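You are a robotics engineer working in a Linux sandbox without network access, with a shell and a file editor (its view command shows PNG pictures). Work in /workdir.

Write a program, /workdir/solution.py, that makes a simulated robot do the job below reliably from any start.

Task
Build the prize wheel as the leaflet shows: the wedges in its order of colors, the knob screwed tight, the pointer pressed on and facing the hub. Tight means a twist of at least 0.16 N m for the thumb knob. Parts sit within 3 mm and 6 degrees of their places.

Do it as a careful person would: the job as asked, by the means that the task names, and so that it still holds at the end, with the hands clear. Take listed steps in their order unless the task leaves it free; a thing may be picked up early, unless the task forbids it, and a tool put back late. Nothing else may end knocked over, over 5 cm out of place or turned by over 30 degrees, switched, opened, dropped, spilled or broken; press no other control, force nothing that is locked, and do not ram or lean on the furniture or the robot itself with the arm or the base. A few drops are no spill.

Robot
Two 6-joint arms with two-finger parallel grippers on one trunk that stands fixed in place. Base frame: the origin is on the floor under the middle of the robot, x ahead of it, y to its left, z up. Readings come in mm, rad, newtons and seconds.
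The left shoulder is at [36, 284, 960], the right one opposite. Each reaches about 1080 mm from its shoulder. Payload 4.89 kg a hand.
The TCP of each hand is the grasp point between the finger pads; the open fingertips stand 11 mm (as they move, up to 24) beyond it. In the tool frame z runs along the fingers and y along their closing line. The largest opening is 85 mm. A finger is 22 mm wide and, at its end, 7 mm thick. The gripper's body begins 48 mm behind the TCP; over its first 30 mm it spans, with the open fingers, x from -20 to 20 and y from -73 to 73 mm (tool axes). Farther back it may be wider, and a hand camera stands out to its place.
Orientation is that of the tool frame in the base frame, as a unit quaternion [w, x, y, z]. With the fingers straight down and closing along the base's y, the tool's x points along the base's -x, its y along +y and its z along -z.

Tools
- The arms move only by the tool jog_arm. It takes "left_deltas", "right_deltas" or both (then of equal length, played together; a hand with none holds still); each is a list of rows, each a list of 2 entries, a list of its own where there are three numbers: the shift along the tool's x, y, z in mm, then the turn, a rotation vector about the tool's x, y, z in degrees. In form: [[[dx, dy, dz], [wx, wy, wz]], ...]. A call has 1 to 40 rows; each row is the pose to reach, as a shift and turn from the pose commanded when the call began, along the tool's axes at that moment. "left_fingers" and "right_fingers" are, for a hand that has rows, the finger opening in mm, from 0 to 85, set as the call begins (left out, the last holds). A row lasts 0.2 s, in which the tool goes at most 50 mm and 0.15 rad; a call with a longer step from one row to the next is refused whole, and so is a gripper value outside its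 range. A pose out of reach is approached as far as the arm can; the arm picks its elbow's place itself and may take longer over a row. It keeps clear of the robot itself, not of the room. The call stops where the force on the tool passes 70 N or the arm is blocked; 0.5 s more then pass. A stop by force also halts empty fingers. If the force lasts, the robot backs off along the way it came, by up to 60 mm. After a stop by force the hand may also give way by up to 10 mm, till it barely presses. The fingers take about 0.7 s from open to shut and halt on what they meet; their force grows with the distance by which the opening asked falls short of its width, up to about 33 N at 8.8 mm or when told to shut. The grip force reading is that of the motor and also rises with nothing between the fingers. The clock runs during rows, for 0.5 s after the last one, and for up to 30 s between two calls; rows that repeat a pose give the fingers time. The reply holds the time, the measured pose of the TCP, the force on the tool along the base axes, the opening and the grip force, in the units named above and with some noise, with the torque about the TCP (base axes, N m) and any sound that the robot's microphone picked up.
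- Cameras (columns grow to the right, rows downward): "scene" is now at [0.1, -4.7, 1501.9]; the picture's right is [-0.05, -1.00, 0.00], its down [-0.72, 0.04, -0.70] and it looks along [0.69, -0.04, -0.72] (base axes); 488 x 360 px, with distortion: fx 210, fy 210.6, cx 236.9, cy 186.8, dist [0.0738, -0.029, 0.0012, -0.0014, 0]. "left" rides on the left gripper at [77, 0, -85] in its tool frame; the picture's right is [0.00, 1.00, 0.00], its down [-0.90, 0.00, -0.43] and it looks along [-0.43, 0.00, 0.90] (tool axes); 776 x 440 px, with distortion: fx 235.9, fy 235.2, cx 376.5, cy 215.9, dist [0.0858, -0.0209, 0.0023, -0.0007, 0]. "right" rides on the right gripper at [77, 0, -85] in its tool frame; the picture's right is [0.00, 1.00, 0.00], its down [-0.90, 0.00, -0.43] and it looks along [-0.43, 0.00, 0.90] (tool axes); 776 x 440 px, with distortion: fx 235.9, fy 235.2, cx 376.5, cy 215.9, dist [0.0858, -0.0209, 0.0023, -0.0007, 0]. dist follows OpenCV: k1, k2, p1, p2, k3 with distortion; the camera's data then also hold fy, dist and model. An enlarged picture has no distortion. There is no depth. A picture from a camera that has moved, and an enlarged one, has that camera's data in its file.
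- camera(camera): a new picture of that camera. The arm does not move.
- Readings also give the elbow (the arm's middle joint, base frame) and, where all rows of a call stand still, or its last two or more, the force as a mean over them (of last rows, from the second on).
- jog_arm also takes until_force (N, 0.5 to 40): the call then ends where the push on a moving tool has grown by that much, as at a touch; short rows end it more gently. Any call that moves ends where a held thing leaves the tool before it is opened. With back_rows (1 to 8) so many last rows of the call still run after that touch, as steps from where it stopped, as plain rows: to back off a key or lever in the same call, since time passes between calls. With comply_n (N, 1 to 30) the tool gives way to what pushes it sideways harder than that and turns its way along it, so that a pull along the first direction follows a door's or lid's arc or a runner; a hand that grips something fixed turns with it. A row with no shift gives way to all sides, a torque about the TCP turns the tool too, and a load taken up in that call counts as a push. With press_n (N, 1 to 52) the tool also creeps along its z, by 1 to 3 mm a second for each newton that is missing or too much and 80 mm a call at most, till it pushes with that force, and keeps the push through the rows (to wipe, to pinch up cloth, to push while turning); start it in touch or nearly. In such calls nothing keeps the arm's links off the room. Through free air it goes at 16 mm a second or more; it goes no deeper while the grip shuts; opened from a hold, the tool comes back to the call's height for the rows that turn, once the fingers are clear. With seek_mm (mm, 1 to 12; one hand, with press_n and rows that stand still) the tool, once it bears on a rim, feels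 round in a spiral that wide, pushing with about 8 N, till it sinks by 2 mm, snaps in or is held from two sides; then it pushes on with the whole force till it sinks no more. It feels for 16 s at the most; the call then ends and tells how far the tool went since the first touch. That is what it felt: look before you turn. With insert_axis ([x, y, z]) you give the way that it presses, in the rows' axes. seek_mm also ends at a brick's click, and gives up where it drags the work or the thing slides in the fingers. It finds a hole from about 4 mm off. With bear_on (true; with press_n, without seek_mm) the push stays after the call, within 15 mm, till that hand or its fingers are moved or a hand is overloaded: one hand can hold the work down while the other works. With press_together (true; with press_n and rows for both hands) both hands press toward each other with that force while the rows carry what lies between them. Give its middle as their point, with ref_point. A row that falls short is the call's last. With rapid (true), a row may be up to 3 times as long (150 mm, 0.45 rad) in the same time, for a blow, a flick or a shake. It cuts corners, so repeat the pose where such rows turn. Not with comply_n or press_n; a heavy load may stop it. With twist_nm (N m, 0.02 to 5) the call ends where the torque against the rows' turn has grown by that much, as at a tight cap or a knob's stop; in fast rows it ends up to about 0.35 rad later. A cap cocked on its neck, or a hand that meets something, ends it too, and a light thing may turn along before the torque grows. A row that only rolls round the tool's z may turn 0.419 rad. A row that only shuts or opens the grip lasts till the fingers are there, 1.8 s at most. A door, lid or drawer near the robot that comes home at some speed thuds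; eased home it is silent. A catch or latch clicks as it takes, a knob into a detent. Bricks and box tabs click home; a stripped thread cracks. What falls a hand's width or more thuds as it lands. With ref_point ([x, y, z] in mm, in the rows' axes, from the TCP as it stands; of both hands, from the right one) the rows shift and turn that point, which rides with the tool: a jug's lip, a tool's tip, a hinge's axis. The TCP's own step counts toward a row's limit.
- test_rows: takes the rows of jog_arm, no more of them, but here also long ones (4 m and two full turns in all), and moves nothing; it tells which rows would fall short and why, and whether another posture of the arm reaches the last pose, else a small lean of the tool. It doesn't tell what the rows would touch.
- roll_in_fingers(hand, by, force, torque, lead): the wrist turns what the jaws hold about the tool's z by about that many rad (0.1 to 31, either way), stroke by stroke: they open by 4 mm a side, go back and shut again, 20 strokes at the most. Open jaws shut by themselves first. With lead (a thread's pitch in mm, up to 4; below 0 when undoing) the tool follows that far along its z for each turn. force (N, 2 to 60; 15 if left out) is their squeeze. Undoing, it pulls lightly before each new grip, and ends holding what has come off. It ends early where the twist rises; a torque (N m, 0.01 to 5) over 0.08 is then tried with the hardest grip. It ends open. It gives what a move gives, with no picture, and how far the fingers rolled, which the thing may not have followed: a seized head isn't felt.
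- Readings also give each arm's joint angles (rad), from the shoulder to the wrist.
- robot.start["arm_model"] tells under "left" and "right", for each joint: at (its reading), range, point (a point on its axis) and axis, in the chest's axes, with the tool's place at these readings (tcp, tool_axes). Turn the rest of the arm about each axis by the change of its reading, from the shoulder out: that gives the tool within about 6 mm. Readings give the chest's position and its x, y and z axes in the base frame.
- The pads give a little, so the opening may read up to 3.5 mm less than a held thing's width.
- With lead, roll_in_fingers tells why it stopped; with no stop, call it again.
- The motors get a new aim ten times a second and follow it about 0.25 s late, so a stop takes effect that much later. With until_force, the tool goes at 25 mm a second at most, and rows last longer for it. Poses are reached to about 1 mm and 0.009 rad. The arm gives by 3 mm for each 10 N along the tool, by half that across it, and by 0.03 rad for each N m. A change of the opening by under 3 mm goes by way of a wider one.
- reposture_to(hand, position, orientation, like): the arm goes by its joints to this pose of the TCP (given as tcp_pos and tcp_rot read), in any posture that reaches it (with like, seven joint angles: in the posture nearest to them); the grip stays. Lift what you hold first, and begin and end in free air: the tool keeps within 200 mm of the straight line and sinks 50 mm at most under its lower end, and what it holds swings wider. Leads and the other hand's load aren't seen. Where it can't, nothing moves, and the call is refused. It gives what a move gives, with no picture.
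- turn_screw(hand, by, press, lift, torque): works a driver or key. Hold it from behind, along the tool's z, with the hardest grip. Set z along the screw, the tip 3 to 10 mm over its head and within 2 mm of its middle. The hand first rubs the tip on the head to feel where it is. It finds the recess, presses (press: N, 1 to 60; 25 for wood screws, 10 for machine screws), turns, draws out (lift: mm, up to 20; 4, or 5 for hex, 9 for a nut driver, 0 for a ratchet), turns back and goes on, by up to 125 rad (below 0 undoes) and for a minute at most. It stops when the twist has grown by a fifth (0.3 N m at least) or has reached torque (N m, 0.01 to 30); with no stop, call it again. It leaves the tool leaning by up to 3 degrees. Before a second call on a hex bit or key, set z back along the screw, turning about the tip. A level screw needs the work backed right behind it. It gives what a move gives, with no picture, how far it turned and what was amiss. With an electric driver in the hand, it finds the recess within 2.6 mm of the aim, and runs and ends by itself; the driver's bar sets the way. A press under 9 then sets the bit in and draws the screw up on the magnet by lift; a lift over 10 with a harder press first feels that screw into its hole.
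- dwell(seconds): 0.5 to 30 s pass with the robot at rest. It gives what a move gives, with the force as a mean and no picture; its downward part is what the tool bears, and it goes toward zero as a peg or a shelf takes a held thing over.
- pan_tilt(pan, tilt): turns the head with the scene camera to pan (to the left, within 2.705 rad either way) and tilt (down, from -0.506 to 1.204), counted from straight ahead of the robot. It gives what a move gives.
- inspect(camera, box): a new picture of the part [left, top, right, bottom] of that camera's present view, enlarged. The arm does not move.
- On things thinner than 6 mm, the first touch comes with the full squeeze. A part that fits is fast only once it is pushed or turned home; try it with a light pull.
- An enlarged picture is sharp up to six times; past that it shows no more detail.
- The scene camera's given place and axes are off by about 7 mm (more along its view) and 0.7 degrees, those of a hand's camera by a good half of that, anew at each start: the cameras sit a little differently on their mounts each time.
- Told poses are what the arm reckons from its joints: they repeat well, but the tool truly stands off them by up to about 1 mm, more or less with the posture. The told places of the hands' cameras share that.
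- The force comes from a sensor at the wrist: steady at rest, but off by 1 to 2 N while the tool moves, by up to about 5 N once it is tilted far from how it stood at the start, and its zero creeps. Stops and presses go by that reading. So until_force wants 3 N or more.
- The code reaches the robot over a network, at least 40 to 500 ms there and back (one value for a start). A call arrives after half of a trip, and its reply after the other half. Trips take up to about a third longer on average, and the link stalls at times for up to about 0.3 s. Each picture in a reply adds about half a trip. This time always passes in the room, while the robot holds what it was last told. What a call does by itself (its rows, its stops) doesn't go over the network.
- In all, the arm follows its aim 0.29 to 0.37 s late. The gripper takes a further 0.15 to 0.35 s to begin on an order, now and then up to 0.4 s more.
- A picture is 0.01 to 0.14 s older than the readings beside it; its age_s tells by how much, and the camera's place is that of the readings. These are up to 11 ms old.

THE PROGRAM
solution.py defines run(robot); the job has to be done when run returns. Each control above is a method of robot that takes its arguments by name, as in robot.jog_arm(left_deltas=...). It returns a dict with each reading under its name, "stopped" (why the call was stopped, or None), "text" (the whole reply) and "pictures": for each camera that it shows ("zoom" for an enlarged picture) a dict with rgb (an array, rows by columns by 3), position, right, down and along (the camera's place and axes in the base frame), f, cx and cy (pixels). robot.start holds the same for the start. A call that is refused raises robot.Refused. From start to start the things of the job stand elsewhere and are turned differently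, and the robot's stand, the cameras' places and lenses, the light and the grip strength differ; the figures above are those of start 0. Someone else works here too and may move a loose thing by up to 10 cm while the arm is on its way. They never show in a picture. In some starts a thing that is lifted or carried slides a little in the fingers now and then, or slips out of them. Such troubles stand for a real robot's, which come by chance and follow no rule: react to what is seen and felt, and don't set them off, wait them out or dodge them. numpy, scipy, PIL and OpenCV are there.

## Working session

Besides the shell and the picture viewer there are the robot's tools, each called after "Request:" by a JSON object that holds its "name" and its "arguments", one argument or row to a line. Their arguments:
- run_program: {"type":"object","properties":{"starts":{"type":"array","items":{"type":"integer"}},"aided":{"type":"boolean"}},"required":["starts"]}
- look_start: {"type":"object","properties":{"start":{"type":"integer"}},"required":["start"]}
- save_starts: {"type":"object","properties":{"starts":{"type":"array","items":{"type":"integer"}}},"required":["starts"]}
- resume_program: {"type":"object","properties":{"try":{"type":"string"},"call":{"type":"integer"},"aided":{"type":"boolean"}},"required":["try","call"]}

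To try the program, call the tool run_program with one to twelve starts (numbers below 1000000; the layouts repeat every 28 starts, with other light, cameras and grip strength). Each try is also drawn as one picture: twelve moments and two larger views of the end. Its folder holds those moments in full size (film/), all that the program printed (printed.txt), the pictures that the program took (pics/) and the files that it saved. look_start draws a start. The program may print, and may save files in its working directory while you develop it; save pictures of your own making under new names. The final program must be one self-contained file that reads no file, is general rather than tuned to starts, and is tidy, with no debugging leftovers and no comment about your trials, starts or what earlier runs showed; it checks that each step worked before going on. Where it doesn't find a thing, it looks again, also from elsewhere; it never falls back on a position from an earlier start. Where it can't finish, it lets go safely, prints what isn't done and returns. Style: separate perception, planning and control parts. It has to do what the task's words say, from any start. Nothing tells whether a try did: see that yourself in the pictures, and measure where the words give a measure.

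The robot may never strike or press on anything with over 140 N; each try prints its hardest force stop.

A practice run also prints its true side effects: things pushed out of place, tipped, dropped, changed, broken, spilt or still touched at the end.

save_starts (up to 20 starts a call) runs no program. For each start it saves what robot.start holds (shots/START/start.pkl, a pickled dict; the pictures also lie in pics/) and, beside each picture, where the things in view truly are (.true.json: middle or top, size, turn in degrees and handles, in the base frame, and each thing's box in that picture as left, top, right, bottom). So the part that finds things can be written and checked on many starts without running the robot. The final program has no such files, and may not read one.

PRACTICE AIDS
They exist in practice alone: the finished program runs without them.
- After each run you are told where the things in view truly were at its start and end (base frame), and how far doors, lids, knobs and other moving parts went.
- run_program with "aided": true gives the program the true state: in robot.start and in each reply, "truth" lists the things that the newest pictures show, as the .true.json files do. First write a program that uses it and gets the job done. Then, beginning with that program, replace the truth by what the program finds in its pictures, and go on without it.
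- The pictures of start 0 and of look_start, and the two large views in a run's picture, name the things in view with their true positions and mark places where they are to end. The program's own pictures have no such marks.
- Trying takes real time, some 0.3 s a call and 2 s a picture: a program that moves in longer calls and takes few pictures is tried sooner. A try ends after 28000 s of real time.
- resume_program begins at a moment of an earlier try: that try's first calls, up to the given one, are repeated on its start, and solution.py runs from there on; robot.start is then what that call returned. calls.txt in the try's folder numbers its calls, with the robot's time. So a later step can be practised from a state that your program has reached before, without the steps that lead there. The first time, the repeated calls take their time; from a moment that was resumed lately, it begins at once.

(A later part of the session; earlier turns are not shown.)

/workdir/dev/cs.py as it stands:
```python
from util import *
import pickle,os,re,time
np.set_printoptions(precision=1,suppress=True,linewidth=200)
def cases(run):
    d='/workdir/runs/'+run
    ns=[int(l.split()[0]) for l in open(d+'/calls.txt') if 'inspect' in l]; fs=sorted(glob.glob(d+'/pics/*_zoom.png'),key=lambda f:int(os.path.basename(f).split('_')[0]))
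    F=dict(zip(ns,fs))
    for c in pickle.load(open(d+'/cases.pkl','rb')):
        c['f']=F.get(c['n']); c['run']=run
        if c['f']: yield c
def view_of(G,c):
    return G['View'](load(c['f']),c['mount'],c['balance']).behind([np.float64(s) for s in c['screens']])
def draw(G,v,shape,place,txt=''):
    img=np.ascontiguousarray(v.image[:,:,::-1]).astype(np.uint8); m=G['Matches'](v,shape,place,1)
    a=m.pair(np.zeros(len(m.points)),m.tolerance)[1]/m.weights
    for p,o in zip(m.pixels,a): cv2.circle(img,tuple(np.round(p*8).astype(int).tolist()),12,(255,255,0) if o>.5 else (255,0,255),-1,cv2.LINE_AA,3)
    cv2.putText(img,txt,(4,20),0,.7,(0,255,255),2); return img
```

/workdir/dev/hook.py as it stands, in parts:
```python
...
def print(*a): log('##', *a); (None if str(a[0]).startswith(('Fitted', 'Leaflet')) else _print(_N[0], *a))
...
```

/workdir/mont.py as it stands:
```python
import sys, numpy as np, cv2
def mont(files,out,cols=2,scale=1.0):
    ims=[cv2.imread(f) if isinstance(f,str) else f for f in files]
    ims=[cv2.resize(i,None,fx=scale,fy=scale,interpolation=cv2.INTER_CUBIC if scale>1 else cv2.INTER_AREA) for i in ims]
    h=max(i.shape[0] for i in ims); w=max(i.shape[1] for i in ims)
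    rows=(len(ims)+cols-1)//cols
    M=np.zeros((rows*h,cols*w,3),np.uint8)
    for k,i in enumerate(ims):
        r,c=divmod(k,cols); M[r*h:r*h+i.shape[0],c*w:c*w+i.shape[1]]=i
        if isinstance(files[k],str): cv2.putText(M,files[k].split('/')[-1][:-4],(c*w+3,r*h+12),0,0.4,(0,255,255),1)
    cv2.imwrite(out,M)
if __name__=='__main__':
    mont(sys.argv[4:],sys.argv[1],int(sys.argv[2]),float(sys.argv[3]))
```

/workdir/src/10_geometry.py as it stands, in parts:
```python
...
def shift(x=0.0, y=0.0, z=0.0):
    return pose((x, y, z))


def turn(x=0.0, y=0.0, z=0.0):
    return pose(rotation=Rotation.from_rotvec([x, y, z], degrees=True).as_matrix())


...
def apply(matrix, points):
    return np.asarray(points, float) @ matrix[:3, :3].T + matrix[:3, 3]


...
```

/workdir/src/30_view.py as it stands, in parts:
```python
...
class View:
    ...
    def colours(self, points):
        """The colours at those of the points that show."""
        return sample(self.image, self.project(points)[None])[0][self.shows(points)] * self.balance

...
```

Request:
{"name": "run_program", "arguments": {
  "starts": [42,44,46,49,51,53,54,55],
  "aided": true
}}

```text
start 42: the program ran to its end; ended at 1075 s after 438 calls; force stops 0; side effects: none; picture: runs/017_start42/film.png
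truly, at the start (base frame, mm): wheel stand middle [877.0, 51.0, 778.0], turned -85.0 degrees; glide collar middle [698.0, 163.0, 745.0], turned 178.0 degrees; ribbed disc middle [877.0, 330.0, 754.0], turned -81.0 degrees; red wedge middle [902.0, -256.0, 753.0], turned 87.0 degrees; white wedge middle [715.0, -166.0, 753.0], turned 175.0 degrees; blue wedge middle [671.0, 21.0, 753.0], turned 82.0 degrees; yellow wedge middle [968.0, -372.0, 753.0], turned 55.0 degrees; purple wedge middle [808.0, -188.0, 753.0], turned -1.0 degrees; green wedge middle [919.0, -149.0, 753.0], turned -68.0 degrees; black wedge middle [729.0, -295.0, 753.0], turned -166.0 degrees; orange wedge middle [753.0, -411.0, 753.0], turned -10.0 degrees; hub cover middle [884.0, 539.0, 749.0], turned -74.0 degrees; thumb knob middle [692.0, 434.0, 753.0], turned 14.0 degrees; arrow pointer middle [694.0, 497.0, 766.0], turned 28.0 degrees
truly, at the end (base frame, mm): wheel stand middle [876.0, 51.0, 778.0], turned -85.0 degrees; glide collar middle [874.0, 71.0, 765.0], turned 176.0 degrees; ribbed disc middle [874.0, 70.0, 784.0], turned -89.0 degrees; red wedge middle [875.0, 12.0, 789.0], turned -89.0 degrees; white wedge middle [917.0, 29.0, 789.0], turned -44.0 degrees; blue wedge middle [933.0, 72.0, 789.0], turned 1.0 degrees; yellow wedge middle [915.0, 112.0, 789.0], turned 46.0 degrees; purple wedge middle [873.0, 129.0, 789.0], turned 91.0 degrees; green wedge middle [833.0, 111.0, 789.0], turned 136.0 degrees; black wedge middle [817.0, 69.0, 789.0], turned -179.0 degrees; orange wedge middle [834.0, 29.0, 789.0], turned -134.0 degrees; hub cover middle [874.0, 71.0, 794.0], turned -98.0 degrees; thumb knob middle [875.0, 71.0, 818.0], turned 50.0 degrees; arrow pointer middle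 [884.0, -36.0, 786.0], turned -85.0 degrees
81 Trouble with the yellow wedge: the yellow wedge is not where it was
252 Trouble with the green wedge: it doesn't sit right
402 The knob took a twist of 0.39 N m
438 The prize wheel is complete.
calls 438 cpu 184 wall 1707

start 44: the program ran to its end; ended at 775 s after 410 calls; force stops 0; side effects: none; picture: runs/017_start44/film.png
truly, at the start (base frame, mm): wheel stand middle [805.0, -18.0, 778.0], turned 172.0 degrees; glide collar middle [953.0, 162.0, 745.0], turned -152.0 degrees; ribbed disc middle [875.0, 327.0, 754.0], turned 91.0 degrees; red wedge middle [694.0, -440.0, 753.0], turned 48.0 degrees; white wedge middle [718.0, -210.0, 753.0], turned -159.0 degrees; blue wedge middle [1040.0, -265.0, 753.0], turned 147.0 degrees; yellow wedge middle [865.0, -324.0, 753.0], turned 119.0 degrees; purple wedge middle [820.0, -195.0, 753.0], turned 89.0 degrees; green wedge middle [937.0, -201.0, 753.0], turned -175.0 degrees; black wedge middle [704.0, -320.0, 753.0], turned -2.0 degrees; orange wedge middle [934.0, -468.0, 753.0], turned 102.0 degrees; hub cover middle [703.0, 272.0, 749.0], turned -120.0 degrees; thumb knob middle [689.0, 539.0, 753.0], turned -9.0 degrees; arrow pointer middle [796.0, 515.0, 766.0], turned -24.0 degrees
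truly, at the end (base frame, mm): wheel stand middle [804.0, -18.0, 778.0], turned 172.0 degrees; glide collar middle [824.0, -20.0, 765.0], turned -165.0 degrees; ribbed disc middle [824.0, -21.0, 784.0], turned 77.0 degrees; red wedge middle [767.0, -7.0, 789.0], turned 167.0 degrees; white wedge middle [774.0, -51.0, 789.0], turned -149.0 degrees; blue wedge middle [811.0, -78.0, 789.0], turned -104.0 degrees; yellow wedge middle [854.0, -71.0, 789.0], turned -58.0 degrees; purple wedge middle [880.0, -34.0, 789.0], turned -13.0 degrees; green wedge middle [874.0, 11.0, 789.0], turned 32.0 degrees; black wedge middle [837.0, 36.0, 789.0], turned 76.0 degrees; orange wedge middle [794.0, 29.0, 789.0], turned 122.0 degrees; hub cover middle [824.0, -21.0, 794.0], turned -143.0 degrees; thumb knob middle [824.0, -20.0, 818.0], turned -52.0 degrees; arrow pointer middle [718.0, -6.0, 786.0], turned 172.0 degrees
82 Trouble with the yellow wedge: the yellow wedge is not where it was
374 The knob took a twist of 0.54 N m
410 The prize wheel is complete.
calls 410 cpu 126 wall 1252

start 46: the program ran to its end; ended at 888 s after 432 calls; force stops 0; side effects: none; picture: runs/017_start46/film.png
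truly, at the start (base frame, mm): wheel stand middle [867.0, 88.0, 778.0], turned 1.0 degrees; glide collar middle [732.0, 240.0, 745.0], turned -90.0 degrees; ribbed disc middle [895.0, 347.0, 754.0], turned -86.0 degrees; red wedge middle [814.0, -251.0, 753.0], turned -7.0 degrees; white wedge middle [692.0, -197.0, 753.0], turned 50.0 degrees; blue wedge middle [923.0, -299.0, 753.0], turned 101.0 degrees; yellow wedge middle [725.0, -492.0, 753.0], turned 107.0 degrees; purple wedge middle [806.0, -94.0, 753.0], turned -15.0 degrees; green wedge middle [1000.0, -92.0, 753.0], turned 148.0 degrees; black wedge middle [695.0, -320.0, 753.0], turned -177.0 degrees; orange wedge middle [813.0, -370.0, 753.0], turned 169.0 degrees; hub cover middle [735.0, 335.0, 749.0], turned -79.0 degrees; thumb knob middle [691.0, 115.0, 753.0], turned -176.0 degrees; arrow pointer middle [857.0, 517.0, 766.0], turned -24.0 degrees
truly, at the end (base frame, mm): wheel stand middle [866.0, 88.0, 778.0], turned 1.0 degrees; glide collar middle [846.0, 88.0, 765.0], turned -69.0 degrees; ribbed disc middle [846.0, 88.0, 784.0], turned -86.0 degrees; red wedge middle [904.0, 91.0, 789.0], turned 4.0 degrees; white wedge middle [885.0, 132.0, 789.0], turned 48.0 degrees; blue wedge middle [842.0, 147.0, 789.0], turned 93.0 degrees; yellow wedge middle [803.0, 126.0, 789.0], turned 139.0 degrees; purple wedge middle [788.0, 84.0, 789.0], turned -176.0 degrees; green wedge middle [808.0, 44.0, 789.0], turned -132.0 degrees; black wedge middle [849.0, 29.0, 789.0], turned -86.0 degrees; orange wedge middle [890.0, 49.0, 789.0], turned -42.0 degrees; hub cover middle [846.0, 88.0, 794.0], turned -93.0 degrees; thumb knob middle [846.0, 88.0, 818.0], turned -179.0 degrees; arrow pointer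 middle [953.0, 90.0, 786.0], turned 0.0 degrees
144 Trouble with the red wedge: the fingers don't hold it
186 Trouble with the orange wedge: there is no clear way for the hand
398 The knob took a twist of 0.88 N m
432 The prize wheel is complete.
calls 432 cpu 168 wall 1436

start 49: the program ran to its end; ended at 920 s after 440 calls; force stops 0; side effects: none; picture: runs/017_start49/film.png
truly, at the start (base frame, mm): wheel stand middle [805.0, -33.0, 778.0], turned -88.0 degrees; glide collar middle [627.0, 229.0, 745.0], turned 117.0 degrees; ribbed disc middle [781.0, 228.0, 754.0], turned -178.0 degrees; red wedge middle [781.0, -387.0, 753.0], turned 7.0 degrees; white wedge middle [717.0, -568.0, 753.0], turned 99.0 degrees; blue wedge middle [964.0, -334.0, 753.0], turned 37.0 degrees; yellow wedge middle [680.0, -454.0, 753.0], turned -172.0 degrees; purple wedge middle [773.0, -274.0, 753.0], turned -67.0 degrees; green wedge middle [955.0, -217.0, 753.0], turned 177.0 degrees; black wedge middle [640.0, -229.0, 753.0], turned -45.0 degrees; orange wedge middle [894.0, -461.0, 753.0], turned 34.0 degrees; hub cover middle [632.0, 446.0, 749.0], turned 114.0 degrees; thumb knob middle [635.0, 319.0, 753.0], turned 173.0 degrees; arrow pointer middle [811.0, 453.0, 766.0], turned -153.0 degrees
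truly, at the end (base frame, mm): wheel stand middle [803.0, -34.0, 778.0], turned -88.0 degrees; glide collar middle [802.0, -13.0, 765.0], turned 92.0 degrees; ribbed disc middle [803.0, -14.0, 784.0], turned -178.0 degrees; red wedge middle [805.0, -72.0, 789.0], turned -88.0 degrees; white wedge middle [847.0, -53.0, 789.0], turned -43.0 degrees; blue wedge middle [861.0, -11.0, 789.0], turned 2.0 degrees; yellow wedge middle [842.0, 30.0, 789.0], turned 47.0 degrees; purple wedge middle [800.0, 45.0, 789.0], turned 92.0 degrees; green wedge middle [760.0, 26.0, 789.0], turned 138.0 degrees; black wedge middle [745.0, -16.0, 789.0], turned -177.0 degrees; orange wedge middle [763.0, -56.0, 789.0], turned -133.0 degrees; hub cover middle [803.0, -14.0, 794.0], turned 71.0 degrees; thumb knob middle [803.0, -14.0, 818.0], turned 136.0 degrees; arrow pointer middle [806.0, -120.0, 786.0], turned -88.0 degrees
104 Trouble with the yellow wedge: it doesn't sit right
118 Trouble with the yellow wedge: no grasp gets it to its seat
403 The knob took a twist of 0.41 N m
440 The prize wheel is complete.
calls 440 cpu 163 wall 1495

start 51: the program ran to its end; ended at 946 s after 431 calls; force stops 0; side effects: none; picture: runs/017_start51/film.png
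truly, at the start (base frame, mm): wheel stand middle [846.0, 125.0, 778.0], turned -96.0 degrees; glide collar middle [732.0, 344.0, 745.0], turned -95.0 degrees; ribbed disc middle [929.0, 454.0, 754.0], turned -158.0 degrees; red wedge middle [943.0, -337.0, 753.0], turned 179.0 degrees; white wedge middle [696.0, -70.0, 753.0], turned -177.0 degrees; blue wedge middle [932.0, -207.0, 753.0], turned 35.0 degrees; yellow wedge middle [707.0, -295.0, 753.0], turned 148.0 degrees; purple wedge middle [855.0, -97.0, 753.0], turned 11.0 degrees; green wedge middle [991.0, -85.0, 753.0], turned -47.0 degrees; black wedge middle [806.0, -389.0, 753.0], turned 90.0 degrees; orange wedge middle [815.0, -209.0, 753.0], turned 166.0 degrees; hub cover middle [738.0, 511.0, 749.0], turned -106.0 degrees; thumb knob middle [714.0, 620.0, 753.0], turned -81.0 degrees; arrow pointer middle [846.0, 636.0, 766.0], turned -155.0 degrees
truly, at the end (base frame, mm): wheel stand middle [846.0, 125.0, 778.0], turned -96.0 degrees; glide collar middle [848.0, 145.0, 765.0], turned -107.0 degrees; ribbed disc middle [848.0, 145.0, 784.0], turned -178.0 degrees; red wedge middle [850.0, 86.0, 789.0], turned -88.0 degrees; white wedge middle [891.0, 106.0, 789.0], turned -43.0 degrees; blue wedge middle [905.0, 147.0, 789.0], turned 2.0 degrees; yellow wedge middle [887.0, 189.0, 789.0], turned 47.0 degrees; purple wedge middle [845.0, 203.0, 789.0], turned 92.0 degrees; green wedge middle [805.0, 185.0, 789.0], turned 138.0 degrees; black wedge middle [789.0, 142.0, 789.0], turned -177.0 degrees; orange wedge middle [809.0, 102.0, 789.0], turned -133.0 degrees; hub cover middle [848.0, 145.0, 794.0], turned -133.0 degrees; thumb knob middle [848.0, 145.0, 818.0], turned -141.0 degrees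; arrow pointer middle [838.0, 38.0, 786.0], turned -96.0 degrees
11 Trouble with the kit: the white wedge is not where it was
21 Trouble with the kit: the white wedge is not where it was
31 Trouble with the kit: the white wedge is not where it was
396 The knob took a twist of 0.45 N m
431 The prize wheel is complete.
calls 431 cpu 180 wall 1541

start 53: the program ran to its end; ended at 226 s after 63 calls; force stops 0; side effects: none; picture: runs/017_start53/film.png
truly, at the start (base frame, mm): wheel stand middle [834.0, -23.0, 778.0], turned -7.0 degrees; glide collar middle [640.0, 113.0, 745.0], turned -96.0 degrees; ribbed disc middle [906.0, 354.0, 754.0], turned -150.0 degrees; red wedge middle [771.0, -212.0, 753.0], turned -108.0 degrees; white wedge middle [672.0, -195.0, 753.0], turned 180.0 degrees; blue wedge middle [909.0, -274.0, 753.0], turned -38.0 degrees; yellow wedge middle [651.0, -510.0, 753.0], turned 106.0 degrees; purple wedge middle [966.0, -395.0, 753.0], turned 47.0 degrees; green wedge middle [630.0, 0.0, 753.0], turned -53.0 degrees; black wedge middle [664.0, -302.0, 753.0], turned 7.0 degrees; orange wedge middle [764.0, -414.0, 753.0], turned 105.0 degrees; hub cover middle [635.0, 320.0, 749.0], turned 92.0 degrees; thumb knob middle [698.0, 189.0, 753.0], turned 117.0 degrees; arrow pointer middle [678.0, 464.0, 766.0], turned 34.0 degrees
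truly, at the end (base frame, mm): wheel stand middle [834.0, -23.0, 778.0], turned -7.0 degrees; glide collar middle [640.0, 113.0, 745.0], turned -96.0 degrees; ribbed disc middle [906.0, 354.0, 754.0], turned -150.0 degrees; red wedge middle [771.0, -212.0, 753.0], turned -108.0 degrees; white wedge middle [672.0, -195.0, 753.0], turned 180.0 degrees; blue wedge middle [909.0, -274.0, 753.0], turned -38.0 degrees; yellow wedge middle [651.0, -510.0, 753.0], turned 106.0 degrees; purple wedge middle [966.0, -395.0, 753.0], turned 47.0 degrees; green wedge middle [630.0, 0.0, 753.0], turned -53.0 degrees; black wedge middle [664.0, -302.0, 753.0], turned 7.0 degrees; orange wedge middle [764.0, -414.0, 753.0], turned 105.0 degrees; hub cover middle [635.0, 320.0, 749.0], turned 92.0 degrees; thumb knob middle [698.0, 189.0, 753.0], turned 117.0 degrees; arrow pointer middle [678.0, 464.0, 766.0], turned 34.0 degrees
11 Trouble with the kit: the green wedge is not where it was
21 Trouble with the kit: the green wedge is not where it was
31 Trouble with the kit: the green wedge is not where it was
41 Trouble with the kit: the green wedge is not where it was
51 Trouble with the kit: the green wedge is not where it was
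61 Trouble with the kit: the green wedge is not where it was
61 Giving up: 6 attempts with the kit failed
63 Not fitted: collar, disc, red wedge, orange wedge, yellow wedge, green wedge, blue wedge, purple wedge, white wedge, black wedge, hub cover, knob, pointer
calls 63 cpu 157 wall 491

start 54: the program ran to its end; ended at 835 s after 408 calls; force stops 0; side effects: none; picture: runs/017_start54/film.png
truly, at the start (base frame, mm): wheel stand middle [839.0, 1.0, 778.0], turned -101.0 degrees; glide collar middle [767.0, 232.0, 745.0], turned 81.0 degrees; ribbed disc middle [938.0, 276.0, 754.0], turned -81.0 degrees; red wedge middle [1073.0, -262.0, 753.0], turned -101.0 degrees; white wedge middle [737.0, -255.0, 753.0], turned -78.0 degrees; blue wedge middle [962.0, -414.0, 753.0], turned 56.0 degrees; yellow wedge middle [849.0, -484.0, 753.0], turned -92.0 degrees; purple wedge middle [863.0, -200.0, 753.0], turned 2.0 degrees; green wedge middle [1044.0, -160.0, 753.0], turned -168.0 degrees; black wedge middle [803.0, -368.0, 753.0], turned 114.0 degrees; orange wedge middle [968.0, -266.0, 753.0], turned -13.0 degrees; hub cover middle [918.0, 499.0, 749.0], turned 94.0 degrees; thumb knob middle [705.0, 208.0, 753.0], turned 177.0 degrees; arrow pointer middle [753.0, 442.0, 766.0], turned 24.0 degrees
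truly, at the end (base frame, mm): wheel stand middle [839.0, 1.0, 778.0], turned -101.0 degrees; glide collar middle [843.0, 21.0, 765.0], turned 76.0 degrees; ribbed disc middle [843.0, 21.0, 784.0], turned -104.0 degrees; red wedge middle [828.0, -35.0, 789.0], turned -104.0 degrees; white wedge middle [873.0, -28.0, 789.0], turned -59.0 degrees; blue wedge middle [899.0, 7.0, 789.0], turned -14.0 degrees; yellow wedge middle [892.0, 51.0, 789.0], turned 31.0 degrees; purple wedge middle [856.0, 78.0, 789.0], turned 76.0 degrees; green wedge middle [813.0, 72.0, 789.0], turned 121.0 degrees; black wedge middle [786.0, 36.0, 789.0], turned 166.0 degrees; orange wedge middle [792.0, -9.0, 789.0], turned -149.0 degrees; hub cover middle [843.0, 21.0, 794.0], turned 61.0 degrees; thumb knob middle [843.0, 21.0, 818.0], turned 170.0 degrees; arrow pointer middle [823.0, -84.0, 786.0], turned -101.0 degrees
20 Trouble with the kit: the left camera's views disagree
371 The knob took a twist of 0.34 N m
408 The prize wheel is complete.
calls 408 cpu 125 wall 1337

start 55: the program ran to its end; ended at 838 s after 282 calls; force stops 0; side effects: none; picture: runs/017_start55/film.png
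truly, at the start (base frame, mm): wheel stand middle [865.0, 72.0, 778.0], turned -7.0 degrees; glide collar middle [748.0, 564.0, 745.0], turned -155.0 degrees; ribbed disc middle [981.0, 445.0, 754.0], turned 171.0 degrees; red wedge middle [883.0, -241.0, 753.0], turned 17.0 degrees; white wedge middle [768.0, -136.0, 753.0], turned 143.0 degrees; blue wedge middle [1078.0, -315.0, 753.0], turned 75.0 degrees; yellow wedge middle [799.0, -357.0, 753.0], turned -82.0 degrees; purple wedge middle [874.0, -123.0, 753.0], turned 2.0 degrees; green wedge middle [1020.0, -191.0, 753.0], turned -98.0 degrees; black wedge middle [749.0, -249.0, 753.0], turned -11.0 degrees; orange wedge middle [919.0, -413.0, 753.0], turned 6.0 degrees; hub cover middle [756.0, 334.0, 749.0], turned 4.0 degrees; thumb knob middle [794.0, 441.0, 753.0], turned 32.0 degrees; arrow pointer middle [948.0, 276.0, 766.0], turned -160.0 degrees
truly, at the end (base frame, mm): wheel stand middle [865.0, 72.0, 778.0], turned -7.0 degrees; glide collar middle [846.0, 75.0, 765.0], turned 168.0 degrees; ribbed disc middle [846.0, 75.0, 784.0], turned 169.0 degrees; red wedge middle [903.0, 64.0, 789.0], turned -10.0 degrees; white wedge middle [894.0, 108.0, 789.0], turned 34.0 degrees; blue wedge middle [856.0, 131.0, 789.0], turned 79.0 degrees; yellow wedge middle [813.0, 123.0, 789.0], turned 124.0 degrees; purple wedge middle [874.0, -123.0, 753.0], turned 2.0 degrees; green wedge middle [1020.0, -191.0, 753.0], turned -98.0 degrees; black wedge middle [749.0, -249.0, 753.0], turned -11.0 degrees; orange wedge middle [920.0, -19.0, 785.0], turned -46.0 degrees; hub cover middle [756.0, 334.0, 749.0], turned 4.0 degrees; thumb knob middle [794.0, 441.0, 753.0], turned 32.0 degrees; arrow pointer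 middle [948.0, 276.0, 766.0], turned -160.0 degrees
11 Trouble with the kit: the white wedge is not where it was
21 Trouble with the kit: the white wedge is not where it was
66 Trouble with the collar: the collar is not where it was
211 Trouble with the orange wedge: it doesn't sit right
223 Trouble with the orange wedge: no grasp gets it to its seat
241 Trouble with the orange wedge: the fingers don't hold it
253 Trouble with the orange wedge: no grasp gets it to its seat
266 Trouble with the orange wedge: no grasp gets it to its seat
280 Trouble with the orange wedge: no grasp gets it to its seat
280 Giving up: 6 attempts with the orange wedge failed
282 Not fitted: orange wedge, black wedge, green wedge, purple wedge, hub cover, knob, pointer
calls 282 cpu 323 wall 1243
```

```bash
cd /workdir; cat lg.sh; W=190 ./lg.sh 017_start53 0 22 "sight|##|calib"; W=190 ./lg.sh 017_start51 0 50 "sight|##|calib"; W=200 ./lg.sh 017_start55 188 242 "."| grep -v "^    " | head -70; ls runs/017_start55/o2[0-4]* | tr '\n' ' '
```

```text
#!/bin/bash
# lg.sh run from to [grep]
awk -v a=$2 -v b=$3 '/^ *[0-9]+ /{n=$1} n>=a && n<=b' runs/$1/log.txt | grep -v "^    [a-z]\|^STATE" | sed 's/ (left hand)//; s/ (right hand)//; s/ Mz [-0-9.]* / /; s/ j6 [-0-9]* / /; s/ [0-9.]*s$//' | tr -s ' ' | grep -E "${4:-.}" | cut -c1-${W:-190}
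11 sight green wedge NONE 0.7s [663.4 -35.8 740. ] y-52.4 t0.0 err [24.2 5.1 0. 0. 0. 0.6] tilt 0
## Trouble with the kit: the green wedge is not where it was
21 sight green wedge NONE 0.8s [663.4 -35.8 740. ] y-52.4 t0.0 err [24.2 5.1 0. 0. 0. 0.6] tilt 0
## Trouble with the kit: the green wedge is not where it was
11 sight white wedge NONE 0.9s [683.9 -65.9 740. ] y-176.7 t0.0 err [-12.7 -4.8 -0. 0. 0. 0.3] tilt 0
## Trouble with the kit: the white wedge is not where it was
21 sight white wedge NONE 0.8s [683.9 -65.9 740. ] y-176.6 t0.0 err [-12.7 -4.8 0. 0. 0. 0.4] tilt 0
## Trouble with the kit: the white wedge is not where it was
31 sight white wedge NONE 0.8s [683.8 -65.9 740. ] y-176.6 t0.0 err [-12.6 -4.8 0. 0. 0. 0.4] tilt 0
## Trouble with the kit: the white wedge is not where it was
41 sight white wedge [673.9 -70.3 739.7] y-177.2 t0.0 sup 0.83 col 0.04 mis -0.60 moved [10.3 3.9 -0.3 -0. -0. -0.6] free [-1.9 0.5 0.6] 0.87 err [-2.4 -0.8 -0.3 -0. -0. -0.2] tilt 0
42 sight white wedge [674.7 -70.7 737.1] y-177.2 t0.5 sup 0.93 col 0.02 mis -0.81 moved [-0.7 0.4 -2.6 0.4 0.4 -0.1] free [-0.1 0. 0. ] 0.93 err [-3.2 -0.4 -2.9 0.4 0.4 -0.2] tilt 0
calib [0.0, 0.35, -2.89, 0.14, -0.01, -0.01] loss 0.30
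44 sight white wedge [671.7 -71.3 740.2] y-177.1 t0.0 sup 0.91 col 0.04 mis -0.77 moved [ 1.6 1.5 0.2 0. -0. 0.1] free [ 0.4 0.3 -0.3] 0.92 err [-0.2 0. 0.2 0. -0. -0.1] tilt 0
calib [-1.06, 0.88, -2.3, 0.08, -0.06, -0.01] loss 0.31
46 sight white wedge [673.2 -71.6 739.8] y-177.2 t0.1 sup 0.89 col 0.07 mis -0.71 moved [ 0.1 0.3 -0.2 -0.1 -0.1 -0. ] free [ 0. -0.2 -0.1] 0.88 err [-1.6 0.4 -0.2 -0.1 -0.1 -0.2] tilt 0
calib [-0.83, 0.33, -2.41, -0.04, -0.13, -0.12] loss 0.33
48 sight white wedge [673.1 -71.6 739.7] y-177.0 t0.1 sup 0.92 col 0.06 mis -0.76 moved [ 0.1 0.2 -0.3 -0.1 -0. 0.1] free [ 0. -0.5 -0.4] 0.92 err [-1.5 0.4 -0.3 -0.1 -0. -0. ] tilt 0
calib [-0.86, 0.27, -2.49, -0.05, -0.12, -0.12] loss 0.33
50 sight white wedge [673.2 -71.4 739.8] y-177.2 t0.1 sup 0.92 col 0.03 mis -0.79 moved [-0.1 -0.1 -0.2 0.1 -0. -0.1] free [-0.2 0.6 0.1] 0.93 err [-1.7 0.2 -0.2 0.1 -0. -0.2] tilt 0
calib [-0.96, 0.34, -2.52, -0.04, -0.09, -0.12] loss 0.34
 188 497s r n6 until=5.0 [922.8 59.1 811.2] F [-1.2 1.6 0.3] g 11.5 26.8 
 left -1.6
 189 498s r n1 fingers=28.0 [922.9 59.2 810.3] F [-2.1 1.1 -0.4] g 27.5 0.1 
 190 501s r n4 until=10.0 [922.2 58. 851.1] F [-1.4 1.4 -1.2] g 27.5 0.2 
191 sight red wedge [925. 61.2 775.9] y-9.3 t0.1 sup 0.93 col 0.06 mis -0.78 moved [-0.7 0.1 1.7 0.1 0.4 0.7] free [-0.1 0.3 0.3] 0.94 err [-1.2 -0.2 -0.1 0.1 0. -0.3] tilt 0
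192 group disc [843.6 75. 769.9] y-10.0 t0.1 sup 0.61 moved [0.2 0.2] -0.3 err [-1.4 -0.2 -0.1 0. -0.1 -1. ] tilt 0
is_on red wedge True [-0.4 0.6 -0.2 0.1 0.1 0.7]
is_on red wedge True [-0.4 0.6 -0.2 0.1 0.1 0.7]
## Fitted: red wedge
plan orange wedge right lean 10 head 45 cost 15 [891.2 7. 776. ] y-55.0 t0.1
 193 507s r n14 [ 942.2 -413.4 815.5] F [-1. 1.3 0.3] g 27.5 0.0 
 194 508s r n3 until=10.0 [ 940.5 -413.4 817.6] F [-1.3 0.8 -0.5] g 27.5 0.0 
195 sight orange wedge [ 941.8 -410. 739.8] y5.8 t0.1 sup 0.93 col 0.11 mis -0.72 moved [-0.4 1.4 -0.2 0.1 -0.1 0.2] free [-0. 0.1 -0.3] 0.93 err [-1.5 0.6 -0.2 0.1 -0.1 -0.2] tilt 0
 196 511s r n3 until=10.0 [ 940.3 -411.7 798.6] F [-0.8 0.4 -0.2] g 27.5 0.0 
 197 513s r n6 until=5.0 [ 940.4 -411.7 775.9] F [-1.3 0.5 -0.7] g 27.5 0.2 
 left 0.2
 198 515s r n1 fingers=0.0 [ 940.4 -411.8 776.1] F [-1. 0.3 -0.5] g 11.5 27.0 
 199 517s r n3 until=10.0 [ 940.3 -411.7 788. ] F [-0.8 0.6 -1.4] g 11.5 26.8 
 200 523s r n26 [888.3 7.2 850.1] F [-1.2 0.7 -0.7] g 11.5 26.4 
201 load [-1.2 -0.2 -0.8 0.8 -0.3 0.5] sup 0.85
202 group disc [844.1 75.4 769.9] y-9.9 t0.1 sup 0.62 moved [0.6 0.4] 0.1 err [-0.9 0.2 -0.1 0. -0.1 -0.9] tilt 0
 203 527s r n3 until=10.0 [889.7 6.8 826. ] F [-1.5 0.9 -0.7] g 11.5 27.4 
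204 load [-0.4 -0. -0. -0.8 0.5 0.1] sup 0.89
205 group disc [843.8 75.4 769.8] y-9.9 t0.1 sup 0.66 moved [-0.3 0. ] -0.0 err [-1.2 0.2 -0.2 0.1 -0.1 -0.9] tilt 0
 206 530s r n3 until=10.0 [889.9 6.8 823.1] F [-1.1 0.7 -0.5] g 11.5 27.0 
 207 532s r n6 until=5.0 [889.9 6.7 812.3] F [-0.6 0.4 3.1] g 11.5 26.6 
 left -0.4
 208 534s r n1 fingers=28.0 [890.1 6.8 810.5] F [-0.7 1. 0.6] g 27.5 0.1 
 209 537s r n4 until=10.0 [890. 6.7 850.9] F [-1. 0.6 -0.5] g 27.5 0.0 
210 sight orange wedge [888.6 5.3 777.5] y-55.4 t3.4 sup 0.93 col 0.13 mis -0.70 moved [ 0.6 -3.1 2. -2.9 1.2 -0.7] free [ 0. -0.1 0. ] 0.93 err [-1.7 -1.8 1.5 -3. 1.5 -0.4] tilt 4
211 group disc [844.3 75.6 770. ] y-11.1 t0.1 sup 0.63 moved [0.5 0.3] -1.2 err [-1.8 0.3 0. 0. -0.1 -0.1] tilt 0
is_on orange wedge False [ 0.1 -2.5 1.4 -3.1 1.6 0.7]
## Trouble with the orange wedge: it doesn't sit right
 212 544s r n20 [ 378. -378. 1168.4] F [ 0.3 0.7 -0.2] g 27.5 0.1 
 213 545s r n3 until=10.0 [ 380.2 -380.5 1170.1] F [-0.3 0.7 -0.7] g 27.5 0.1 
survey 18.0s missing ['orange wedge']
 217 570s l n18 fingers=85.0 [844.1 75.5 890.1] F [0.2 0.4 0.5] g 85.2 0.0 
218 group stand [846.4 75. 740. ] y-7.2 t0.1 sup 0.75 moved [ 2. -0.7] 0.0 err [ 1.2 0.7 -0. 0. -0.1 -0.2] tilt 0
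219 group disc [846.4 74.9 770.1] y-10.8 t0.1 sup 0.65 moved [ 0. -0.1] 0.2 err [ 0.4 -0.1 0.1 0.1 -0. 0.2] tilt 0
 220 573s l n5 [849.3 12.2 942.9] F [ 0. -0.1 0.3] g 85.2 0.1 
221 sight orange wedge [888. 6.2 796.3] y-56.5 t175.5 sup 0.83 col 0.08 mis -0.67 moved [ -0.6 0.9 56.3 155.3 -83.6 4.3] free [ 0.4 0.2 -0.2] 0.83 err [ -2.8 -1.8 20.3 178. -2.4 6.4] tilt 4
 222 584s l n5 [868.1 28.3 861. ] F [0.2 0.1 0.7] g 85.2 0.0 
223 sight orange wedge [889.7 6.8 789.7] y-56.2 t176.8 sup 0.88 col 0.04 mis -0.67 moved [-0. -1.9 6.6 -0. -1.6 -0.3] free [ 0. 0.3 -0.6] 0.88 err [ -2.3 -0. 13.7 178.1 -2. 4. ] tilt 4
is_on orange wedge False [ -2.3 -2.4 13.6 178. -0.7 4.1]
## Trouble with the orange wedge: no grasp gets it to its seat
 224 596s l n19 [ 380.8 380.4 1170.2] F [ 0.4 -0.3 0.2] g 85.2 0.0 
survey 19.1s missing ['orange wedge']
 228 622s l n18 [845.9 75.5 889.3] F [-0.4 0.3 0.5] g 85.2 0.1 
229 group stand [846.1 75.1 740.1] y-7.2 t0.1 sup 0.75 moved [-0.3 0.1] -0.0 err [ 0.9 0.7 0.1 0.1 -0.1 -0.2] tilt 0
230 group disc [846.1 75. 770.2] y-10.8 t0.1 sup 0.65 moved [ 0. -0.1] 0.0 err [ 0.1 -0. 0.2 0.1 -0. 0.2] tilt 0
 231 626s l n5 [850.1 14.9 942.4] F [0. 0.4 0.5] g 85.2 0.0 
232 sight orange wedge [888. 6.4 796.2] y-56.5 t175.5 sup 0.82 col 0.08 mis -0.68 moved [ -1.7 -0.4 56.2 155.4 -83.6 4.4] free [ 0.2 0.2 -0.2] 0.83 err [ -2.9 -1.6 20.2 178.1 -2.4 6.5] tilt 4
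 233 637s l n5 [868.9 28.3 861.2] F [-0.2 -0.1 0.7] g 85.2 0.0 
234 sight orange wedge [890.6 4.9 777.8] y-55.1 t3.7 sup 0.88 col 0.11 mis -0.63 moved [ 1.3 -1.9 18.4 178. -2.6 8.6] free [ 0.3 -0.1 0.3] 0.92 err [-0.2 -0.4 1.8 -3.5 1.4 -0. ] tilt 4
is_on orange wedge False [-0. -2.5 1.7 -3.6 1.3 0.8]
plan orange wedge left lean 10 head 30 cost 13 [892.7 6.3 776.1] y-55.8 t0.1
 235 646s l n3 fingers=28.0 [890.3 7.4 854.1] F [-0.5 0.3 0.6] g 28.0 0.1 
236 sight orange wedge [890.2 4.9 777.8] y-55.0 t4.1 sup 0.91 col 0.11 mis -0.70 moved [-0.3 -0.4 -0. -0.1 0.6 0.1] free [-0.1 0.1 -0. ] 0.91 err [-0.5 -0.7 1.8 -3.5 2.1 0. ] tilt 4
 237 648s l n3 until=10.0 [890.9 6.6 836.2] F [ 0.2 -0.1 0.7] g 28.0 0.0 
 238 650s l n6 until=5.0 [890.7 6.5 813.9] F [-0.3 0.1 1.3] g 28.0 0.0 
 left 0.2
 239 652s l n1 fingers=0.0 [890.7 6.5 814.2] F [-0.3 -0.2 1.1] g 12.0 26.7 
 240 654s l n3 until=10.0 [890.8 6.5 825.6] F [-0.3 -0.2 0.1] g 12.0 27.0 
 241 656s l n9 [889.7 7.5 853.9] F [-0.2 -0.3 0.5] g 0.0 21.0 row 9: the held thing left the tool
## Trouble with the orange wedge: the fingers don't hold it
 242 658s l n1 fingers=28.0 [889.8 7.7 853.6] F [-0.1 -0.1 0.7] g 28.0 0.1 
runs/017_start55/o201_load.jpg runs/017_start55/o202_group.jpg runs/017_start55/o204_load.jpg runs/017_start55/o205_group.jpg runs/017_start55/o210_orange_wedge.jpg runs/017_start55/o211_group.jpg runs/017_start55/o218_group.jpg runs/017_start55/o219_group.jpg runs/017_start55/o221_orange_wedge.jpg runs/017_start55/o223_orange_wedge.jpg runs/017_start55/o229_group.jpg runs/017_start55/o230_group.jpg runs/017_start55/o232_orange_wedge.jpg runs/017_start55/o234_orange_wedge.jpg runs/017_start55/o236_orange_wedge.jpg runs/017_start55/o248_group.jpg runs/017_start55/o249_group.jpg 
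```

```bash
cd /workdir && W=200 ./lg.sh 017_start55 250 282 "sight|plan|##"; echo; W=200 ./lg.sh 017_start49 95 135 "sight|plan|##|load|left [-0-9]|until=5|fingers=28"; echo; W=200 ./lg.sh 017_start42 243 268 "sight|plan|##|load|left [-0-9]|until=5|fingers=28|is_on"; R=runs/017_start; python3 mont.py /tmp/m.png 4 .5 ${R}53/o011* ${R}51/o011* ${R}55/o204* ${R}55/o210* ${R}55/o221* ${R}55/o223* ${R}55/o253* ${R}42/o251*
```

```text
251 sight orange wedge [931.6 -33.3 777.8] y-46.4 t157.4 sup 0.73 col 0.03 mis -0.67 moved [ 39.7 -39.5 37.8 -157.6 66.5 32.9] free [-0.1 0.1 0. ] 0.73 err [ -6.2 -1.6 18.8 173.5 0.3 -34.3] tilt 23
253 sight orange wedge [938.5 -35.9 766.3] y-46.0 t157.6 sup 0.85 col 0.04 mis -0.56 moved [10.5 -3.7 8. 4. -0.1 -0.4] free [-0.6 1.8 0.5] 0.76 err [ 0.5 1.6 7.3 -175.7 0.2 34.8] tilt 23
## Trouble with the orange wedge: no grasp gets it to its seat
263 sight orange wedge [936.2 -32.8 766.3] y-45.9 t157.6 sup 0.88 col 0.02 mis -0.63 moved [ -2.4 3. 26.3 -153.8 65.7 29.6] free [-2. 0.6 1. ] 0.89 err [ -3.4 2. 7.3 -175.1 0.4 34.6] tilt 23
266 sight orange wedge [935.8 -33.3 766.3] y-46.4 t157.8 sup 0.89 col 0.04 mis -0.58 moved [ 0.1 0.6 -0.1 -0.9 0.1 0.4] free [-3.3 0.1 0.3] 0.87 err [ -3.2 1.5 7.3 -176.1 0.7 34.6] tilt 23
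## Trouble with the orange wedge: no grasp gets it to its seat
278 sight orange wedge [936. -32.8 766.3] y-45.9 t157.5 sup 0.87 col 0.03 mis -0.61 moved [ 0.2 0.5 26.3 -153.8 65.7 29.6] free [-2. 0.6 1.1] 0.87 err [ -3.4 1.9 7.3 -175. 0.4 34.7] tilt 23
280 sight orange wedge [936.1 -33.2 766.3] y-46.3 t157.8 sup 0.87 col 0.04 mis -0.57 moved [ 0.3 0.2 -0.1 -0.9 0.2 0.4] free [-3.3 0.2 0.3] 0.86 err [ -3.1 1.7 7.3 -176.1 0.7 34.6] tilt 23
## Trouble with the orange wedge: no grasp gets it to its seat
## Giving up: 6 attempts with the orange wedge failed
## Not fitted: orange wedge, black wedge, green wedge, purple wedge, hub cover, knob, pointer

97 load [-1.1 -0.2 0.2 -0.3 1.1 0.1] sup 0.87
 100 241s r n6 until=5.0 [859.2 45.1 814.3] F [-0.2 -0.2 0.9] g 12.0 27.6 row 6: TOUCH
 left 1.7
 101 242s r n1 fingers=28.0 [859.2 45.1 814.3] F [ 0. -0.2 -0.6] g 27.6 0.1 
103 sight yellow wedge [859.8 48.1 779.7] y45.5 t2.8 sup 0.92 col 0.21 mis -0.61 moved [ 1.1 0.3 1.7 1.1 -2.3 -0.7] free [-0. 0. -0.1] 0.92 err [ 0.2 1.9 3.7 1. -2.7 -0.5] tilt 3
## Trouble with the yellow wedge: it doesn't sit right
116 sight yellow wedge [857.1 47.6 800.6] y45.7 t165.0 sup 0.72 col 0.07 mis -0.62 moved [ -2.7 -0.5 60.6 -151.8 -65.5 -5.2] free [ 0.4 -0.2 -0.3] 0.72 err [ -2. 3.5 24.6 -167.5 -1. -13.2] tilt 3
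118 sight yellow wedge [860.1 47.6 791.8] y47.6 t170.0 sup 0.82 col 0.05 mis -0.62 moved [ 0.7 4. 8.4 -7.5 -0.2 -1.8] free [ 1.2 -1.3 -0.8] 0.87 err [ 0.1 1.3 15.8 -175. -2.9 -13.7] tilt 3
## Trouble with the yellow wedge: no grasp gets it to its seat
130 sight yellow wedge [862.3 47.3 778.1] y45.3 t2.5 sup 0.93 col 0.04 mis -0.72 moved [ 2.2 -0.3 38.1 1.4 -2.2 45.3] free [ 0.2 0.1 -0.4] 0.93 err [ 1.4 -0.5 2.1 0.4 -2.5 -0.7] tilt 3
132 sight yellow wedge [862.3 47.8 778. ] y45.5 t3.0 sup 0.94 col 0.13 mis -0.64 moved [ 0.3 0.3 -0.1 0.5 -0.4 0.2] free [-0.1 -0.1 0.1] 0.94 err [ 1.7 -0.2 2. 0.9 -2.8 -0.5] tilt 3
plan yellow wedge left lean 0 head -30 cost 4 [859.6 47.5 776.7] y46.6 t0.2
 133 364s l n9 fingers=28.0 [861.9 46.1 853.6] F [-0.7 -0.5 -0.1] g 28.4 0.0 
134 sight yellow wedge [861.9 47.8 779. ] y45.6 t3.5 sup 0.90 col 0.16 mis -0.64 moved [-0.2 0.4 1. 0.4 -0.5 0.1] free [ 0. 0.1 -0.1] 0.90 err [ 1.5 0.2 3. 1.3 -3.3 -0.3] tilt 3

245 load [ 0.4 0.1 -0.4 0.2 -0.3 0.1] sup 0.93
 248 633s l n6 until=5.0 [814.6 127.4 808.5] F [-1.1 0.6 4.1] g 12.1 25.8 
 left -0.4
 249 635s l n1 fingers=28.1 [814.7 127.3 808. ] F [0.1 0.4 0.3] g 28.9 0.1 
251 sight green wedge [816.6 127.1 776.7] y136.4 t0.1 sup 0.84 col 0.03 mis -0.71 moved [-0.5 -0.2 1.8 0.2 -0. -0.2] free [ 0.5 -0.2 0.2] 0.86 err [-1.5 -0.6 0.7 -0.1 0. -0.6] tilt 0
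is_on green wedge False [-0.4 -0.4 1.6 -0.1 -0.1 -0. ]
## Trouble with the green wedge: it doesn't sit right
261 sight green wedge NONE 5.6s [1125.6 217.8 740. ] y0.0 t0.0 err [-165.7 -277.6 -36. -0. -0. -137. ] tilt 0
263 sight green wedge [816.2 126.9 776. ] y136.6 t0.0 sup 0.88 col 0.02 mis -0.66 moved [ -0.4 -0.2 36. -0. -0. 136.6] free [-0.4 -1.5 0. ] 0.90 err [-1.4 -0.1 -0. -0. 0. -0.4] tilt 0
265 sight green wedge [815.8 127.2 775.8] y136.5 t0.0 sup 0.89 col 0.02 mis -0.69 moved [ 0.5 -0. -0.2 0. 0. -0.1] free [-0.6 0.1 0.4] 0.90 err [-0.9 -0.2 -0.2 0. 0. -0.5] tilt 0
is_on green wedge True [-0.7 0.1 -0.4 0. -0. 0.1]
is_on green wedge True [-0.7 0.1 -0.4 0. -0. 0.1]
## Fitted: green wedge
plan purple wedge left lean 20 head -30 cost 24 [873.5 153.6 776.3] y91.4 t0.1
 266 708s l n10 fingers=28.0 [ 827.3 -186.4 817.7] F [0.5 0. 0.9] g 28.1 0.1 
267 sight purple wedge [ 832.3 -189.2 739.7] y-1.6 t0.0 sup 0.89 col 0.06 mis -0.73 moved [ 0.5 -0.6 -0.3 0. 0. -0.4] free [-0.1 0. 0. ] 0.90 err [-0.2 -0.8 -0.3 0. 0. -0.6] tilt 0
```

View /tmp/m.png

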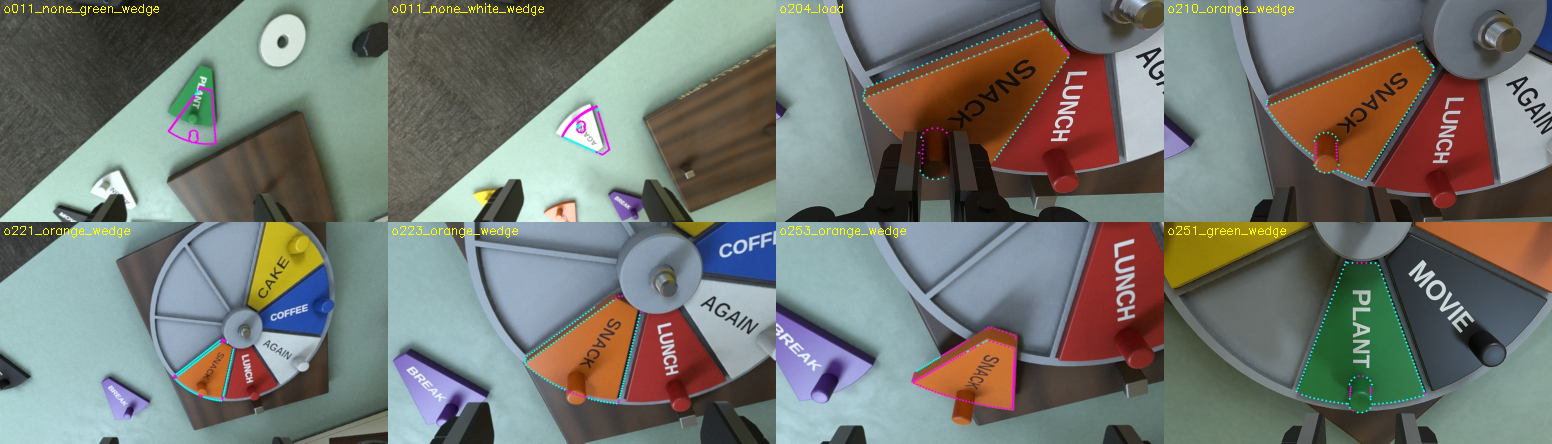

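```bash
cd /workdir/dev && cat > t3.py <<'EOF'
from t1 import *
L=np.array([[r-83,y,8] for r in np.arange(44,72,.5) for y in (-2,0,2)]); R={}; E=[]
def con(v,P,pts):
    c=v.colours(apply(P,pts))
    return (norm(np.subtract(*np.percentile(c,[90,10],axis=0))), len(c)) if len(c)>20 else (-1,len(c))
for s in (42,44,46,49,51,54,55):
    for c in cases('017_start%d'%s):
        if c['what']=='sight' and 'wedge' in c['name'] and c['true'] and c['true'][1]<5 and norm(c['true'][0][:2,3]-c['place'][:2,3])<30:
            v=view_of(G,c); T=c['true'][0]; R.setdefault(c['name'],[]).append(con(v,T,L)[0])
            if c['name'][0] in 'y' and T[2,3]>770: E.append(con(v,T@shift(-83)@turn(z=-45)@shift(83,0,-8),L)[0])
for k,v in R.items(): print(k,np.percentile(v,[0,10,50,100]))
print('empty',np.sort(E))
EOF
python3 t3.py; cd ..; grep -c "wedge: it doesn't sit right" runs/01[2-7]*/log.txt | grep -v ":0" | tr '\n' ' '; cat runs/01[2-7]*/log.txt | grep -c "Fitted: .* wedge"; R=runs/017_start; python3 mont.py /tmp/m.png 2 1 ${R}55/o205* ${R}49/o098*
```

```text
blue wedge [ -1.  204.7 249.7 387.7]
white wedge [ 18.7 146.4 299.3 462.6]
yellow wedge [ 11.4 198.6 230.1 322.2]
red wedge [179.8 225.7 258.2 400.5]
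orange wedge [ 93.6 147.1 170.8 251.1]
black wedge [261.2 297.4 329.3 433.9]
green wedge [223.6 240.1 278.5 359.8]
purple wedge [141.2 199.3 246.1 376.5]
empty [-1 -1 -1 -1 -1 -1 -1 -1 -1 -1 -1 -1 -1 -1 -1 -1 -1 -1 -1]
runs/016_start15/log.txt:1 runs/016_start22/log.txt:1 runs/017_start42/log.txt:1 runs/017_start49/log.txt:1 runs/017_start55/log.txt:1 213
```

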